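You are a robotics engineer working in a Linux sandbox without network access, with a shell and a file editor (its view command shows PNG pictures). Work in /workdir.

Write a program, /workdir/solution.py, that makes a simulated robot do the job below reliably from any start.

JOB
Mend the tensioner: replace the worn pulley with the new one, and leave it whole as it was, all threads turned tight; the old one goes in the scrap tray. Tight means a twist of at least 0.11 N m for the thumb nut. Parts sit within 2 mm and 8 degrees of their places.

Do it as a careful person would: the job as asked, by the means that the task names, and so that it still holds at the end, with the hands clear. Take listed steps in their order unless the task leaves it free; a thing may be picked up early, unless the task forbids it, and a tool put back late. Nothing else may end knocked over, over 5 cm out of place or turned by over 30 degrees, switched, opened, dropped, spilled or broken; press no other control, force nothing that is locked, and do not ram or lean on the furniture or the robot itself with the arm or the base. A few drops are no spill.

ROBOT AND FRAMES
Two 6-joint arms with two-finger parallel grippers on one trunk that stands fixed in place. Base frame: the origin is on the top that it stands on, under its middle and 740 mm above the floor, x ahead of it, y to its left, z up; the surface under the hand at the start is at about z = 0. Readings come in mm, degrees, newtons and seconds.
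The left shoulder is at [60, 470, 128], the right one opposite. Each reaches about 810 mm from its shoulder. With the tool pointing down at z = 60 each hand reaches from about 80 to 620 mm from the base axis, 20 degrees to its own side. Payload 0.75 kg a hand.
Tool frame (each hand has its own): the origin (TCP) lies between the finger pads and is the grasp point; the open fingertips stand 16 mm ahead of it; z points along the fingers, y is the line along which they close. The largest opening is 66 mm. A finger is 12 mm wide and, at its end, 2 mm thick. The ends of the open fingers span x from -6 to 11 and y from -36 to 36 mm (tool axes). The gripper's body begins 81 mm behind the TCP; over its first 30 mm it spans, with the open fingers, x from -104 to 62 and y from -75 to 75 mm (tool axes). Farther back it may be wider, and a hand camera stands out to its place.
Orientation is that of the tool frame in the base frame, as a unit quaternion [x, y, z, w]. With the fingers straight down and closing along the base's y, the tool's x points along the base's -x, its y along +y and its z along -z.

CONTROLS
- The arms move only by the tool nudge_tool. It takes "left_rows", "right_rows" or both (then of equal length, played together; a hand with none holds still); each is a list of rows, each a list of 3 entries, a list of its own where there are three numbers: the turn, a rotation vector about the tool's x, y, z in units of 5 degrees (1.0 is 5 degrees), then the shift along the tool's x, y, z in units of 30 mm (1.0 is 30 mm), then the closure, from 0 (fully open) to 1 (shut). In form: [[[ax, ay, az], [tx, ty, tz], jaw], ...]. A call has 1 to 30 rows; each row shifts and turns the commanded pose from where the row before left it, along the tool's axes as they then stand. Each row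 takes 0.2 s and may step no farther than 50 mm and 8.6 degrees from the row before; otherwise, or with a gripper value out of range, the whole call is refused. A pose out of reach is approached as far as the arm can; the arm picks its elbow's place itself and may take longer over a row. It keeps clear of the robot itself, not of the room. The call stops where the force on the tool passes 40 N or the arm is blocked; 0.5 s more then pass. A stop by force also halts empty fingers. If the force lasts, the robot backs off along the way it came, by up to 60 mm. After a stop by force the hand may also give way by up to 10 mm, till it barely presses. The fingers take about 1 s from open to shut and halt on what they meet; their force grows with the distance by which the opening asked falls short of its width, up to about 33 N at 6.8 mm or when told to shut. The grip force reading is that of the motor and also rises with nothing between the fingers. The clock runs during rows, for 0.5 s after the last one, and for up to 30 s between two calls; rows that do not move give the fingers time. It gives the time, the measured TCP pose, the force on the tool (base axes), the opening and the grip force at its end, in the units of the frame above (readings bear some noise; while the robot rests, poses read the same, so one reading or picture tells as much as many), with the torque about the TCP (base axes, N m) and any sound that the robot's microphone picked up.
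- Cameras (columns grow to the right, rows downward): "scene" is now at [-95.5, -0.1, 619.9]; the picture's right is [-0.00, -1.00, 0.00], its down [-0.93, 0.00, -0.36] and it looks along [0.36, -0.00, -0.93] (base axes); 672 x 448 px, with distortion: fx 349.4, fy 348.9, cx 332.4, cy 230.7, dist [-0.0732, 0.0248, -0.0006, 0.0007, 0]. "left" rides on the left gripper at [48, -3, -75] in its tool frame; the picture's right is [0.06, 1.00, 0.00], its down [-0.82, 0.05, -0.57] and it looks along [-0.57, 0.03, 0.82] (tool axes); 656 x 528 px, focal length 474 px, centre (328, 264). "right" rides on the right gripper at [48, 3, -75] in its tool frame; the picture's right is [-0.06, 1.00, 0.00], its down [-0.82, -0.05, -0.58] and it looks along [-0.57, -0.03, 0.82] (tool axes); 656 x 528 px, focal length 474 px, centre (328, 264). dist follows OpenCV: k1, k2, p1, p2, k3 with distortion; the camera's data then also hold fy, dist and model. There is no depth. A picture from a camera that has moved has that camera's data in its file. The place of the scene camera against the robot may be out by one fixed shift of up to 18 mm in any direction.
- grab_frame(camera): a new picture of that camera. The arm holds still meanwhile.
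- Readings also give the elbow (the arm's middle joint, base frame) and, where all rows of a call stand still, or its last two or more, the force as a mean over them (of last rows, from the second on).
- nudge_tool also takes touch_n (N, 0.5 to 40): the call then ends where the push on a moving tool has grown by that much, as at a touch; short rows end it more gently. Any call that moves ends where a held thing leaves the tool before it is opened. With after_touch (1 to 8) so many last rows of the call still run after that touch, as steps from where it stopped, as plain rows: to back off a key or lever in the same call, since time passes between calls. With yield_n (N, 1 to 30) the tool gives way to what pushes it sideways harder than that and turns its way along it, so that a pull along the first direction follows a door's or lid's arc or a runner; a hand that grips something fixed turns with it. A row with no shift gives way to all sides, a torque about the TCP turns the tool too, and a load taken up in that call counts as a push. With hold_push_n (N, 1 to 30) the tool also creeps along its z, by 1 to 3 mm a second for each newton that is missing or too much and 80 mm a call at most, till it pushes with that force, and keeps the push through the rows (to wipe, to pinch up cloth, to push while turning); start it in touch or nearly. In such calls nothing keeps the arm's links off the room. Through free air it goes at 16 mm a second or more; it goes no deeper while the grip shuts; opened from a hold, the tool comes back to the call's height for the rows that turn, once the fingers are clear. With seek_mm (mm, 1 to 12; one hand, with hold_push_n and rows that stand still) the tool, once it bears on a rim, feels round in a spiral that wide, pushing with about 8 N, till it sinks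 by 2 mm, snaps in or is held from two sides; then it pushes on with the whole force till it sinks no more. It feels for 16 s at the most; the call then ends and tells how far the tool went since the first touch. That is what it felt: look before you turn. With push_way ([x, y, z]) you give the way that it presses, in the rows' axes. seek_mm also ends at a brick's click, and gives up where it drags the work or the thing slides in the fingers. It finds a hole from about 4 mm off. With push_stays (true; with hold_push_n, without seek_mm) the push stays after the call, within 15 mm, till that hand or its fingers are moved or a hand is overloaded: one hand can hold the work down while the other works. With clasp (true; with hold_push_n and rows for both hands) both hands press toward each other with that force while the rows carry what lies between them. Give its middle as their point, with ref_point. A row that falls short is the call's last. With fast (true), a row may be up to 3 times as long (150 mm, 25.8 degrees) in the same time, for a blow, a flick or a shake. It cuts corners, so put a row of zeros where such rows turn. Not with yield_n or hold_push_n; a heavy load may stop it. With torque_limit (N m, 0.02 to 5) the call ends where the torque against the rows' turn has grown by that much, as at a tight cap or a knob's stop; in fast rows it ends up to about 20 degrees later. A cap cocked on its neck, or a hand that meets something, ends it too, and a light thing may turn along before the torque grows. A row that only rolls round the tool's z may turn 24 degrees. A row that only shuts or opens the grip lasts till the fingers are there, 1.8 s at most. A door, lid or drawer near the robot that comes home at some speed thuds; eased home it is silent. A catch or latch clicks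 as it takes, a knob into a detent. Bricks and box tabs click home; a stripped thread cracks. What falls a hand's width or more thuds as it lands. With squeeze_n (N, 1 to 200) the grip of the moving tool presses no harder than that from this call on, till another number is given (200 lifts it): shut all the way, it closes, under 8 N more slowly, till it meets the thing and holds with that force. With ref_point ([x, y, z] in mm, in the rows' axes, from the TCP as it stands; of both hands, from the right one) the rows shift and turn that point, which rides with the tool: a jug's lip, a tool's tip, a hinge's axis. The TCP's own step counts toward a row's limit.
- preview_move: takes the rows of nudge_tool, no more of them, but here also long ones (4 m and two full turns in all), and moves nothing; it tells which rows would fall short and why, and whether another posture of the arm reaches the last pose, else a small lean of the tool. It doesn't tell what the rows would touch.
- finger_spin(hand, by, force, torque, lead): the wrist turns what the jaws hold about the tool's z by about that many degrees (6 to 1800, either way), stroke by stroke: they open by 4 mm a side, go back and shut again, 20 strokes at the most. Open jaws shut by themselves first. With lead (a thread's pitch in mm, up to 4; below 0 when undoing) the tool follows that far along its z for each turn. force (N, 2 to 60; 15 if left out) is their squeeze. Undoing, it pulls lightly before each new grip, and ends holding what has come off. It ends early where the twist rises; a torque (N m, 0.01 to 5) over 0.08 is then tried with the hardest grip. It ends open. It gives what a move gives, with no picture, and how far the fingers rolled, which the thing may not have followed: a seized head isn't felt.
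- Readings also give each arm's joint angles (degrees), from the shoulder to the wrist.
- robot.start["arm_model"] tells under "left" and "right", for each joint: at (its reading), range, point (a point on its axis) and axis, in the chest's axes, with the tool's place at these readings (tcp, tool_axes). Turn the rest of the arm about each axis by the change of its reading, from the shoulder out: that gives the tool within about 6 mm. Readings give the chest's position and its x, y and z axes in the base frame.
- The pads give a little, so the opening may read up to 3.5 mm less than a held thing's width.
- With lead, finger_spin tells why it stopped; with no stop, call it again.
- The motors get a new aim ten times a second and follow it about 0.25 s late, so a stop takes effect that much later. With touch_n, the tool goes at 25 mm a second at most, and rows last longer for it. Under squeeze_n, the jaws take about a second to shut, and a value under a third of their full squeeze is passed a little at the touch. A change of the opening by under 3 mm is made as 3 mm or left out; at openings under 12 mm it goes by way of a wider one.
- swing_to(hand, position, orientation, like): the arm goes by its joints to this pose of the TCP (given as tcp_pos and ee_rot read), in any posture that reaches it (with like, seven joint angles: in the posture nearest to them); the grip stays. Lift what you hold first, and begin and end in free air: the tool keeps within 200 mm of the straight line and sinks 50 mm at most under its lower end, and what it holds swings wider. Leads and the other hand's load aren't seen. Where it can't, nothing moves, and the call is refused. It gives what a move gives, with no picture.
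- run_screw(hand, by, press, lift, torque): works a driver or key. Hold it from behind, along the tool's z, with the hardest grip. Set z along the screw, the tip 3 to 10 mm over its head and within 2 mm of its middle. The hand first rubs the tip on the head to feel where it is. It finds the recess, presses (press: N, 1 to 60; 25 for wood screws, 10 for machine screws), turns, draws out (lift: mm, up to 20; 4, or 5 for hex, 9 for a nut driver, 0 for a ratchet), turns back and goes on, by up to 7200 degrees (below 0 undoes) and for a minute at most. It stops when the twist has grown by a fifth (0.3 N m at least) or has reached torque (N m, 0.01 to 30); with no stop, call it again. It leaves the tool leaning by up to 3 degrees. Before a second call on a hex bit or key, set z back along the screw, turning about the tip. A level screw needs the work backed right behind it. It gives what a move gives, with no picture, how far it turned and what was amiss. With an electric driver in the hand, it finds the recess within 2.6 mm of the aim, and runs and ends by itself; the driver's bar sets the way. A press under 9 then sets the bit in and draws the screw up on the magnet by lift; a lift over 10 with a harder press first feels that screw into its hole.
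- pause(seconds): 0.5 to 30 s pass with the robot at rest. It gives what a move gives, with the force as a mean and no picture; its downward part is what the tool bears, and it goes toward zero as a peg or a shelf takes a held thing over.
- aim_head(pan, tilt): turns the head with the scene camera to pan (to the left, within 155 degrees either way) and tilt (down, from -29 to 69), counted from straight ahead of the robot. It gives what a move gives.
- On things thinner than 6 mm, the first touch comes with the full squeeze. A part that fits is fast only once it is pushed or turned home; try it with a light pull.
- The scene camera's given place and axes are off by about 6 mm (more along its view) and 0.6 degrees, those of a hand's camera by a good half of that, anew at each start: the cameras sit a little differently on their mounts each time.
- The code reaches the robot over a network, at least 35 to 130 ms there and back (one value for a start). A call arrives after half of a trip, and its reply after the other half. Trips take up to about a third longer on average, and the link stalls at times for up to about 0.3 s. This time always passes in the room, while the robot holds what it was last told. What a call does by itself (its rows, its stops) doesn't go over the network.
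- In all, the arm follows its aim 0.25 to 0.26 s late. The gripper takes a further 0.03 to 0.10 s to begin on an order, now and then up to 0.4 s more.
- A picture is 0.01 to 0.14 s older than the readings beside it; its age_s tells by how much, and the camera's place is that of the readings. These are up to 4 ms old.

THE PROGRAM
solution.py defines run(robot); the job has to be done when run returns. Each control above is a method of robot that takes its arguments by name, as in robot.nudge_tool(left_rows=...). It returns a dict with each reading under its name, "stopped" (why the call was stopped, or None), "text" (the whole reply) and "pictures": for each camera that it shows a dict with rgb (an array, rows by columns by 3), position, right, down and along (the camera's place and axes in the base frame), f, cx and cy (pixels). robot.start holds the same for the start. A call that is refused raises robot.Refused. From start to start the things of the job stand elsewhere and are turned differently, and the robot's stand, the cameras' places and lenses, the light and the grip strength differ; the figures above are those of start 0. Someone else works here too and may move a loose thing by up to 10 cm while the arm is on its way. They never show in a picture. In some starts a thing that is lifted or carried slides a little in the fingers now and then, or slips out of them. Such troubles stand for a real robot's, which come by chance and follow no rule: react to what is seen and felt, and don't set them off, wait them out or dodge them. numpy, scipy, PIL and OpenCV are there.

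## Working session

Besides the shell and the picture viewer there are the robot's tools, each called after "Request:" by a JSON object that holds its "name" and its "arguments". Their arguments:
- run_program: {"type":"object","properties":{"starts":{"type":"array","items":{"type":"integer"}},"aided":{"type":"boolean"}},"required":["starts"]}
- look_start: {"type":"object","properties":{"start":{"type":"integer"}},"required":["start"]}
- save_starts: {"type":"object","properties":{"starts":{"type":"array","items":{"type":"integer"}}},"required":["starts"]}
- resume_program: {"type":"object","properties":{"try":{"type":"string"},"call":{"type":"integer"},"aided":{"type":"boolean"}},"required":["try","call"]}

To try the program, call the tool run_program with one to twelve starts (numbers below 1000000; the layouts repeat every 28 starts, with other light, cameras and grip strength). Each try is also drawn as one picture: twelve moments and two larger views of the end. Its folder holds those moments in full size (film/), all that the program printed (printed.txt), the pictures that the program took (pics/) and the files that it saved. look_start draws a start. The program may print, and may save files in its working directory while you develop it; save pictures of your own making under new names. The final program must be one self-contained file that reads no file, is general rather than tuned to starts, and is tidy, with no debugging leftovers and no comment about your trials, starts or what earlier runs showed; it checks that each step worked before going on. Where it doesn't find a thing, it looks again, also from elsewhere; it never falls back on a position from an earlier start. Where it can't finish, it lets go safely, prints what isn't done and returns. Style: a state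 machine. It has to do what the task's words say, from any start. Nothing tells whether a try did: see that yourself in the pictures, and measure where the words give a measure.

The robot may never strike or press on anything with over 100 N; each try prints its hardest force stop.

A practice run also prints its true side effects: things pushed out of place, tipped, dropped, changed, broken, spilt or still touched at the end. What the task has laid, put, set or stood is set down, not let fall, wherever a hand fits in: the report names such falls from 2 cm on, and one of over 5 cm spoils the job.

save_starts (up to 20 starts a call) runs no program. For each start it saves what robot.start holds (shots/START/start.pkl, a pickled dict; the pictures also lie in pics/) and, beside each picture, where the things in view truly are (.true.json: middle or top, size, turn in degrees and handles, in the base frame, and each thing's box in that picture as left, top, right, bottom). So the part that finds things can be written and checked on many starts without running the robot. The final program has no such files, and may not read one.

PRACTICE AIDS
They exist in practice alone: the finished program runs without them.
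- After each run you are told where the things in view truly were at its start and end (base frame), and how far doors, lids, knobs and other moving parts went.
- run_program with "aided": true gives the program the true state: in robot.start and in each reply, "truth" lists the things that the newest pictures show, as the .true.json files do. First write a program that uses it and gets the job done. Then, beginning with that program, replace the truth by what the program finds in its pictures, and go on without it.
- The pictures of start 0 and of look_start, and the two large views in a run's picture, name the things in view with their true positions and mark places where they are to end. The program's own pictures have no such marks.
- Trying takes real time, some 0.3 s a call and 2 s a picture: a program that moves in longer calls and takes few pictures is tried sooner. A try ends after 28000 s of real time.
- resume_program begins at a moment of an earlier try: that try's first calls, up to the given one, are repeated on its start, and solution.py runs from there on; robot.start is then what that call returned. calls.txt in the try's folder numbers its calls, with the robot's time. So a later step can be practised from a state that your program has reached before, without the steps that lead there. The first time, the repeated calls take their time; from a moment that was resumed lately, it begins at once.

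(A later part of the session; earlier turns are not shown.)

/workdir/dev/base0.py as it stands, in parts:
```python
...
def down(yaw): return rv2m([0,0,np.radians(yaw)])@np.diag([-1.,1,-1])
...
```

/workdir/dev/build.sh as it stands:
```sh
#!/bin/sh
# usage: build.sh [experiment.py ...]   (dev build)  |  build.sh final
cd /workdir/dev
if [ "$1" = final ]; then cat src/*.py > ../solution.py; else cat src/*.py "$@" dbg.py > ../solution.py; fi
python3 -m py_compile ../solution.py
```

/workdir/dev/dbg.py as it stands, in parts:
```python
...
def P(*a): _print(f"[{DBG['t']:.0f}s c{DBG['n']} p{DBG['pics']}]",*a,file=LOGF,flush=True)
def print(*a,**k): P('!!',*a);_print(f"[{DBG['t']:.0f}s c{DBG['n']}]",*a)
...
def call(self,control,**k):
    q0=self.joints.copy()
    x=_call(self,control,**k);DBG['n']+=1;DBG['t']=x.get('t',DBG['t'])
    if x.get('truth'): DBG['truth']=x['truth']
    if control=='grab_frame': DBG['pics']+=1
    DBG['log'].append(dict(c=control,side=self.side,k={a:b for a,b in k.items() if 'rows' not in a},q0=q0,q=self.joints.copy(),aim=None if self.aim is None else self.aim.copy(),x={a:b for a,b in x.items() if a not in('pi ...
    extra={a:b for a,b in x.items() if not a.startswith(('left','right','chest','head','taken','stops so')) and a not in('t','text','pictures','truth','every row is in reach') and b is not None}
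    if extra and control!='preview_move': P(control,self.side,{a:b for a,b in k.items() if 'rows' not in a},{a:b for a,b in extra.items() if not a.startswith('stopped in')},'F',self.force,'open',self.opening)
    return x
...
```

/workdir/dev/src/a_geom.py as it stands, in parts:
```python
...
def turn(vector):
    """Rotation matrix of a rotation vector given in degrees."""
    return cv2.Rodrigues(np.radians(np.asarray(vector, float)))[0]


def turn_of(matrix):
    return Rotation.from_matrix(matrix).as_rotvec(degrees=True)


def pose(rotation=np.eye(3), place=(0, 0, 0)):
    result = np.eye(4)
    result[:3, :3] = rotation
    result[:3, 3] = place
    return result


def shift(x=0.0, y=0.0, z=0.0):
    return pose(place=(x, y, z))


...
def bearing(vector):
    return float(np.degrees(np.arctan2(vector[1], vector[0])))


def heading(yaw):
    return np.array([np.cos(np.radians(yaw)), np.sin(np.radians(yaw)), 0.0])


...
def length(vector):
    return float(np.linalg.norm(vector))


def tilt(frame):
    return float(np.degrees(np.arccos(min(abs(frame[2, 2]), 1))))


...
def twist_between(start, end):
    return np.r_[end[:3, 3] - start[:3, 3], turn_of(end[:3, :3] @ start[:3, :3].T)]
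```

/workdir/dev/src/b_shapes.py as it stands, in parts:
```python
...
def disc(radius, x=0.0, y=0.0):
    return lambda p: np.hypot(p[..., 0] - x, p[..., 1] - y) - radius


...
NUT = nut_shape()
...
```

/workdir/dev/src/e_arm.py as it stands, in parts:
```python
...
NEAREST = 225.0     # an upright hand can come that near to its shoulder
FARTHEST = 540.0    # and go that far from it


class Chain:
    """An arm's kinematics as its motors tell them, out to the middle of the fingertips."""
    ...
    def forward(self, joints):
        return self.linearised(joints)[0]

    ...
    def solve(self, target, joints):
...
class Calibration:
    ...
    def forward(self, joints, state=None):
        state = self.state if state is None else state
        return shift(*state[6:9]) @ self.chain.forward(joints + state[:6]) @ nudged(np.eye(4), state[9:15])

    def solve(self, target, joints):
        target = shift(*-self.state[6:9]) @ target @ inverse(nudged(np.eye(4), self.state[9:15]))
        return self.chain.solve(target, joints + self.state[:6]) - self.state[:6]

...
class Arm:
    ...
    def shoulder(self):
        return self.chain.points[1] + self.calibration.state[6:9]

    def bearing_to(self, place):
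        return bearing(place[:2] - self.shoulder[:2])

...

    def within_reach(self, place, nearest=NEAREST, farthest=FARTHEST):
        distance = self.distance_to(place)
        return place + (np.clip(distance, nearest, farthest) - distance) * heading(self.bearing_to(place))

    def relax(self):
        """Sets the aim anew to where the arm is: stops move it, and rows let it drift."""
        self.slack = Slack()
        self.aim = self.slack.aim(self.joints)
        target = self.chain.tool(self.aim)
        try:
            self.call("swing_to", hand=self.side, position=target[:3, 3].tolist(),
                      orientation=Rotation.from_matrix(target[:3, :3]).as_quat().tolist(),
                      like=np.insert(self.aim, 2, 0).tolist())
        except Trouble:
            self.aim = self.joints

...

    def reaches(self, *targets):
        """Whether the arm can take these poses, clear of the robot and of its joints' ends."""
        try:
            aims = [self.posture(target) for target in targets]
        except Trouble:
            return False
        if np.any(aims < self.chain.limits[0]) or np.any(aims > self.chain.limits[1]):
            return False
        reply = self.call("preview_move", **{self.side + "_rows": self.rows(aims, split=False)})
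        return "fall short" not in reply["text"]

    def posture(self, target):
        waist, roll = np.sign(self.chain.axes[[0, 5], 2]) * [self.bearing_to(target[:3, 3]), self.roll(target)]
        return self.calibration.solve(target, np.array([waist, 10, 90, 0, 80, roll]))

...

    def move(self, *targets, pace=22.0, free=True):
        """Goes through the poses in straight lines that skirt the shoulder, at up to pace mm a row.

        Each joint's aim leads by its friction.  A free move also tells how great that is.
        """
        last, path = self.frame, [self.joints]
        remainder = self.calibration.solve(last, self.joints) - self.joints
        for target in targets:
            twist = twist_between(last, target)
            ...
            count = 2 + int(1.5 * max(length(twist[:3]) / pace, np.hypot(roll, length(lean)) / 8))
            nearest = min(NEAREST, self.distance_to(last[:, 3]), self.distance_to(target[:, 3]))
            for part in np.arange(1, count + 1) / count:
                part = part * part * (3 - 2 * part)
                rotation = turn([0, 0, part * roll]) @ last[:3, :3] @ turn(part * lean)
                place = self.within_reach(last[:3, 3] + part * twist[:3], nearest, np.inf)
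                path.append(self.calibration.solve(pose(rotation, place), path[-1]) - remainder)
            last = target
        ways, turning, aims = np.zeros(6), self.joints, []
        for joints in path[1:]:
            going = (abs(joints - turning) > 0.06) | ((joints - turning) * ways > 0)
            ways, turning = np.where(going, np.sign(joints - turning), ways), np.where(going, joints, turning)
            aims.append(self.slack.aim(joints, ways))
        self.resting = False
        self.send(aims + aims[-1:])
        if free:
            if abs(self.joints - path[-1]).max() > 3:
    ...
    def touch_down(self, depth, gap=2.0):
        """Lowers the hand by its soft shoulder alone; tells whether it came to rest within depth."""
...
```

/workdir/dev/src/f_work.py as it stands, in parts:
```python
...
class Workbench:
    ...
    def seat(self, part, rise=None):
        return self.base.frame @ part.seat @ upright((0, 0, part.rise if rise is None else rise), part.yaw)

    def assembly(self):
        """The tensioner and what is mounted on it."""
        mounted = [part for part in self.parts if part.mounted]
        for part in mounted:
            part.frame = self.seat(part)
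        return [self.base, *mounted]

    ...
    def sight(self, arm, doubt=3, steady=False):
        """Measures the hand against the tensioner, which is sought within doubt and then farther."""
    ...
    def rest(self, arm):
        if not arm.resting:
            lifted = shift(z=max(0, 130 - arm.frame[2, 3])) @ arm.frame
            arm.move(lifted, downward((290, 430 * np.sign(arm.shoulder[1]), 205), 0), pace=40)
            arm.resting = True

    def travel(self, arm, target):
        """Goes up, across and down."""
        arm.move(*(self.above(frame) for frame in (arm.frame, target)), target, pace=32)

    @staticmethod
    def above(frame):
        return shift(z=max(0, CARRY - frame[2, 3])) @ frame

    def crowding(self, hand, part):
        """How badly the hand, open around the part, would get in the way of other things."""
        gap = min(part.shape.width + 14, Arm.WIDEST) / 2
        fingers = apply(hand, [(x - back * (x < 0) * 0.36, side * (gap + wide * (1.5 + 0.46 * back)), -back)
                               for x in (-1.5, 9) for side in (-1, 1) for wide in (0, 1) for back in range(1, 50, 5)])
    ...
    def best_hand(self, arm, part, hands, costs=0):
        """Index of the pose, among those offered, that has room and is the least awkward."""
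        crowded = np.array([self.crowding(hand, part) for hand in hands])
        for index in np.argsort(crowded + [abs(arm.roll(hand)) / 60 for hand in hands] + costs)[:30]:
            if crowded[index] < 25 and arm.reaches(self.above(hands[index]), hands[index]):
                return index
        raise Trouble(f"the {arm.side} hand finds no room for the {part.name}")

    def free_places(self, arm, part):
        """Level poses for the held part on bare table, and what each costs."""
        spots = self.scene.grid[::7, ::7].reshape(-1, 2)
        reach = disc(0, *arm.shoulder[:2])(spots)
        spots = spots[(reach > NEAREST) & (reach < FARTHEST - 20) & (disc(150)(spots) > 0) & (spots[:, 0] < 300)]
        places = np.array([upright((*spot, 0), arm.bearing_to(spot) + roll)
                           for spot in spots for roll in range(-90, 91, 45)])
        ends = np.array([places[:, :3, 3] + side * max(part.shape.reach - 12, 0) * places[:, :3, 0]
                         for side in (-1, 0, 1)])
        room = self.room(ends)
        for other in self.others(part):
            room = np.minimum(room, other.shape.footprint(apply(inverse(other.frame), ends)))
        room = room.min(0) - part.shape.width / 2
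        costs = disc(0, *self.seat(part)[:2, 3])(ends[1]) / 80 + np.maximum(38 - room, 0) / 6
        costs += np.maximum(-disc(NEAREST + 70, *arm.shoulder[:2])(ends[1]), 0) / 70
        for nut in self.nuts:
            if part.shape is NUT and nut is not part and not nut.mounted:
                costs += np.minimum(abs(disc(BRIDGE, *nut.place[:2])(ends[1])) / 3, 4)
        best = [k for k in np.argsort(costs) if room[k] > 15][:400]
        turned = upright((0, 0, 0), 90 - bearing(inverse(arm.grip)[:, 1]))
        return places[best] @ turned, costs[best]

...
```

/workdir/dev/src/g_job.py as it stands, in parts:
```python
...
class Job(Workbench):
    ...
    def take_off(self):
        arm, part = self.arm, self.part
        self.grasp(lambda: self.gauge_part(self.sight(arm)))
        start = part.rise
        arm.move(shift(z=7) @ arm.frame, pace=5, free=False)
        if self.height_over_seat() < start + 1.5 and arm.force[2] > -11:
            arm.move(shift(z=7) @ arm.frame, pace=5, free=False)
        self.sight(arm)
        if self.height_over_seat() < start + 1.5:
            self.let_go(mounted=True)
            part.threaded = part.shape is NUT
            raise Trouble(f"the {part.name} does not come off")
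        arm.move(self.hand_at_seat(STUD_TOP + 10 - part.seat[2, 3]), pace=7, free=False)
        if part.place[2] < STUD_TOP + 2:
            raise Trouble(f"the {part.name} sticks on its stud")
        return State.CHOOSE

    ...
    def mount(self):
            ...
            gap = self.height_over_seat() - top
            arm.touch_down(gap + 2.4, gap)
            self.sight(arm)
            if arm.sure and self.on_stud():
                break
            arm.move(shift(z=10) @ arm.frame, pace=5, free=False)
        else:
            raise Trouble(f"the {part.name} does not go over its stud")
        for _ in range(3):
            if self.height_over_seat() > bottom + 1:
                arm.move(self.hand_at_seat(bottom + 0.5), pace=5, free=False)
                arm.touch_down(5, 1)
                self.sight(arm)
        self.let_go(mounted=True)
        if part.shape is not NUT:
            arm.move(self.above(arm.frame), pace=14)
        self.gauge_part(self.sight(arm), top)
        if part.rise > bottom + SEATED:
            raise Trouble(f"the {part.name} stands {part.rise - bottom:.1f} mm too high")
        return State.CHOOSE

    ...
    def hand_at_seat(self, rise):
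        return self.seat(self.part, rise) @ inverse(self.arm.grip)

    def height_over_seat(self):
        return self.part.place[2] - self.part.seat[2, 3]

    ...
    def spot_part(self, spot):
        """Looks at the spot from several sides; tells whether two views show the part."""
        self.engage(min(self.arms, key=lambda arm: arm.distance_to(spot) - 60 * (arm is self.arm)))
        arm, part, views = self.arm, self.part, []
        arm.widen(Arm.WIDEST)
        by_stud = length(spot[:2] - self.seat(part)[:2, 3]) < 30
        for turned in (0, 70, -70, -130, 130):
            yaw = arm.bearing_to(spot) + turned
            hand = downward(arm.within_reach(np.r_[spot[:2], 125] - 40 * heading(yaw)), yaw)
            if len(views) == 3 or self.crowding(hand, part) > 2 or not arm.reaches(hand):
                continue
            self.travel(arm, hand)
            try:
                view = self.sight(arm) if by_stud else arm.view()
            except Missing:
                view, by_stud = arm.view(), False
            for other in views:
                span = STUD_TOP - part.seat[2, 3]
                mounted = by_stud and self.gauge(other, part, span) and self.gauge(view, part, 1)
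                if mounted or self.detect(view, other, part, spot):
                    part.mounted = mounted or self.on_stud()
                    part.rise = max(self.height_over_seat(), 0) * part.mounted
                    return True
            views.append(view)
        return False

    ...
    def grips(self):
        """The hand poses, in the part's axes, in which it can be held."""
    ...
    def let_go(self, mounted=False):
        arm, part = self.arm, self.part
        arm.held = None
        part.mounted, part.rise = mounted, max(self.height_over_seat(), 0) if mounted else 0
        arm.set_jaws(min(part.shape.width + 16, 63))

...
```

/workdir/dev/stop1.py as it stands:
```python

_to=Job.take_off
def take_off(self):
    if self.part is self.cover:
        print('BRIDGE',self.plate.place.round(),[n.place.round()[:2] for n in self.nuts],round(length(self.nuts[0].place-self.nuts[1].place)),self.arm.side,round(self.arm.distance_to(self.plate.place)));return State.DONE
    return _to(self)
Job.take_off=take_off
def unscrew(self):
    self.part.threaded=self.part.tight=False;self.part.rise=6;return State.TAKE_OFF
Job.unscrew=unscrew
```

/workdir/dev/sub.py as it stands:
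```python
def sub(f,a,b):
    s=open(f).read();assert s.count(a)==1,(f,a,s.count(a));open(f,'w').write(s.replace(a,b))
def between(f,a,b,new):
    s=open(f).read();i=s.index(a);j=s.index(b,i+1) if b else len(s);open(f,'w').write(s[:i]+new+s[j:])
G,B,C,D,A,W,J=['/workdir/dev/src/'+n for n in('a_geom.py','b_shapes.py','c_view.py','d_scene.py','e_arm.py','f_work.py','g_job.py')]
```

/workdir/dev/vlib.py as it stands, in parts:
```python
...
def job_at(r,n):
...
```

```bash
cd /workdir/dev; cat > /tmp/p.py <<'EOF'
import sys;sys.path.insert(0,'/workdir/dev')
from sub import *
sub(G,'''def tilt(frame):''','''def spaced(place, centre, nearest, farthest=np.inf):
    """The place, shifted sideways till its distance from the centre lies within the bounds."""
    away = place[:2] - centre[:2]
    return place + (np.clip(length(away), nearest, farthest) - length(away)) * heading(bearing(away))


def tilt(frame):''')
sub(A,'''FARTHEST = 540.0    # and go that far from it
''','''FARTHEST = 540.0    # and go that far from it
TRUNK = np.zeros(2)
BERTH = 150.0       # a passing hand keeps that far from the trunk
''')
between(A,"    def within_reach(","    def relax(",'''    def within_reach(self, place):
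        return spaced(place, self.shoulder, NEAREST, FARTHEST)

''')
between(A,"    def reaches(","    def posture(",'''    def reaches(self, *targets):
        """Whether the arm can go through these poses, clear of the robot and of its joints' ends."""
        try:
            postures = [self.posture(target) for target in targets[-2:]]
            if np.any(postures < self.chain.limits[0]) or np.any(postures > self.chain.limits[1]):
                return False
            path = self.route(targets, 40)
        except Trouble:
            return False
        rows = self.rows(path[:0:-1 - len(path) // 16][::-1], split=False)
        return "fall short" not in self.call("preview_move", **{self.side + "_rows": rows})["text"]

''')
between(A,"    def move(","        ways, turning, aims",'''    def route(self, targets, pace):
        """Joint angles along straight lines through the poses, bent round the shoulder and the trunk."""
        last, path = self.frame, [self.joints]
        remainder = self.calibration.solve(last, self.joints) - self.joints
        for target in targets:
            twist = twist_between(last, target)
            if length(twist) < 0.5 and target is not targets[-1]:
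                continue
            roll = self.roll(target) - self.roll(last) + self.bearing_to(target[:, 3]) - self.bearing_to(last[:, 3])
            lean = turn_of(last[:3, :3].T @ turn([0, 0, -roll]) @ target[:3, :3])
            count = 2 + int(1.5 * max(length(twist[:3]) / pace, np.hypot(roll, length(lean)) / 8))
            for part in np.arange(1, count + 1) / count:
                part = part * part * (3 - 2 * part)
                place = last[:3, 3] + part * twist[:3]
                for centre, radius in ((self.shoulder[:2], NEAREST), (TRUNK, BERTH)):
                    before, after = (min(radius, length(end[:2, 3] - centre)) for end in (last, target))
                    place = spaced(place, centre, before + part * (after - before))
                rotation = turn([0, 0, part * roll]) @ last[:3, :3] @ turn(part * lean)
                path.append(self.calibration.solve(pose(rotation, place), path[-1]) - remainder)
            last = target
        return path

    def move(self, *targets, pace=22.0, free=True):
        """Goes through the poses at up to pace mm a row.

        Each joint's aim leads by its friction.  A free move also tells how great that is.
        """
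        path = self.route(targets, pace)
''')
sub(W,"arm.reaches(self.above(hands[index]), hands[index]):","arm.reaches(*self.way(arm, hands[index])):")
between(W,"    def travel(","    @staticmethod",'''    def travel(self, arm, target):
        arm.move(*self.way(arm, target), pace=32)

    def way(self, arm, target):
        """Up, across and down."""
        return self.above(arm.frame), self.above(target), target

''')
sub(W,"(disc(150)(spots) > 0)","(disc(BERTH)(spots) > 0)")
sub(W,'''        costs += np.maximum(-disc(NEAREST + 70, *arm.shoulder[:2])(ends[1]), 0) / 70
''','''        costs += np.maximum(-disc(NEAREST + 70, *arm.shoulder[:2])(ends[1]), 0) / 70
        costs += np.maximum(40 - ends[1, :, 0], 0) / 30
''')
sub(J,"not arm.reaches(hand):","not arm.reaches(*self.way(arm, hand)):")
between(J,"        for _ in range(3):\n            if self.height_over_seat() > bottom","        self.let_go(mounted=True)\n        if part.shape is not NUT",'''        for push in (0, 2, 3.5) if part is self.plate else (0,):
            if self.height_over_seat() > bottom + 0.9:
                inward = heading(bearing((self.seat(part) - part.frame)[:, 3]))
                arm.move(shift(*push * inward) @ self.hand_at_seat(bottom + 0.5 - push), pace=5, free=False)
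                arm.touch_down(5, 1)
                self.sight(arm)
''')
sub(J,'''        arm.move(self.above(arm.frame), pace=14)
        if self.scene is None:
''','''        arm.move(self.above(arm.frame), pace=14)
        if self.troubles[self.part] % 3 == 2:
            self.rest(arm)
        if self.scene is None:
''')
sub('/workdir/dev/dbg.py',"    if extra and control!='preview_move'","    if control=='preview_move' and 'fall short' in x['text']: P('  preview',x['text'][:170].replace('\\n',' '))\n    if extra and control!='preview_move'")
EOF
python3 /tmp/p.py; ./build.sh stop1.py; (seq 0 27 | xargs -P2 -I{} sh -c 'echo {} $(timeout 100 python3 mock.py {} 2>&1 | grep -v -E "END|calls" | sed -E "s/array//g; s/\[[0-9]+s c[0-9]+\] BRIDGE//")') | cut -c1-110; cat > /tmp/t.py <<'EOF'
import sys;sys.path.insert(0,'/workdir/dev')
from vlib import *
j=job_at('028_start67',187);j.part=j.plate;j.assembly();arm=j.arm
p=arm.route(j.way(arm,j.plate.frame@j.grips()[0]),40);q=p[:0:-1 - len(p) // 16][::-1]
print(len(p),len(q),[tuple(arm.calibration.forward(x)[:3,3].round().astype(int).tolist()) for x in q])
EOF
python3 /tmp/t.py
```

```text
0 [ 46. 194. 13.] [([ 18., 207.]), ([ 74., 179.])] 63 left 276
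1 [220. 32. 13.] [([228., 67.]), ([214., -3.])] 71 left 466
2 [185. 137. 13.] [([172., 165.]), ([200., 109.])] 63 left 356
3 [171. 215. 13.] [([172., 249.]), ([172., 179.])] 70 left 279
4 [297. 333. 0.] [([ 32., 165.]), ([ 88., 123.])] 70 left 274
5 [185. 137. 13.] [([214., 151.]), ([158., 123.])] 62 left 356
7 [193. 25. 13.] [([186., 53.]), ([200., -3.])] 58 left 464
6 [101. 194. 13.] [([130., 207.]), ([ 74., 179.])] 62 left 279
8 [ 88. 138. 13.] [([ 60., 151.]), ([116., 123.])] 63 left 334
9 [213. 130. 13.] [([214., 165.]), ([214., 95.])] 70 left 373
10 [ 227. -159. 13.] [([ 242., -131.]), ([ 213., -187.])] 63 right 353
11 [227. 291. 13.] [([241., 319.]), ([213., 263.])] 63 left 245
12 [ 5. 222. 13.] [([-24., 235.]), ([ 32., 207.])] 62 left 254
13 [157. 166. 13.] [([172., 193.]), ([144., 137.])] 63 left 320
15 [158. 109. 13.] [([186., 123.]), ([130., 95.])] 63 left 374
14 [144. 124. 13.] [([172., 137.]), ([116., 109.])] 63 left 356
17 [ 60. 138. 13.] [([ 32., 151.]), ([ 88., 123.])] 62 left 333
16 [ 81. 173. 13.] [([ 46., 179.]), ([116., 165.])] 71 left 298
19 [ 60. 138. 13.] [([ 32., 151.]), ([ 88., 123.])] 63 left 332
18 [ 60. 152. 13.] [([ 32., 165.]), ([ 88., 137.])] 62 left 318
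20 [213. 165. 13.] [([200., 193.]), ([228., 137.])] 63 left 341
21 [ 157. -202. 13.] [([ 130., -187.]), ([ 186., -215.])] 62 right 285
22 [116. 145. 13.] [([116., 179.]), ([116., 109.])] 70 left 330
24 [213. 221. 13.] [([227., 249.]), ([200., 193.])] 62 left 292
23 [241. 60. 13.] [([242., 95.]), ([242., 25.])] 70 left 448
25 [ 88. -188. 13.] [([ 60., -201.]), ([ 116., -173.])] 62 right 284
26 [213. 179. 13.] [([228., 151.]), ([200., 207.])] 63 left 328
27 [199. 137. 13.] [([214., 109.]), ([186., 165.])] 63 left 360
30 15 [(-56, 149, 56), (-56, 149, 88), (-52, 145, 88), (-42, 143, 88), (-28, 145, 88), (-4, 146, 88), (32, 140, 88), (75, 120, 88), (110, 86, 88), (128, 52, 88), (134, 28, 88), (135, 13, 88), (134, 7, 88), (134, 6, 78), (134, 6, 51)]
```

```bash
cd /workdir/dev; cat build.sh; wc -l src/*.py
```

```text
#!/bin/sh
# usage: build.sh [experiment.py ...]   (dev build)  |  build.sh final
cd /workdir/dev
if [ "$1" = final ]; then cat src/*.py > ../solution.py; else cat src/*.py "$@" dbg.py > ../solution.py; fi
python3 -m py_compile ../solution.py
   90 src/a_geom.py
  156 src/b_shapes.py
  214 src/c_view.py
  106 src/d_scene.py
  355 src/e_arm.py
  306 src/f_work.py
  498 src/g_job.py
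 1725 total
```

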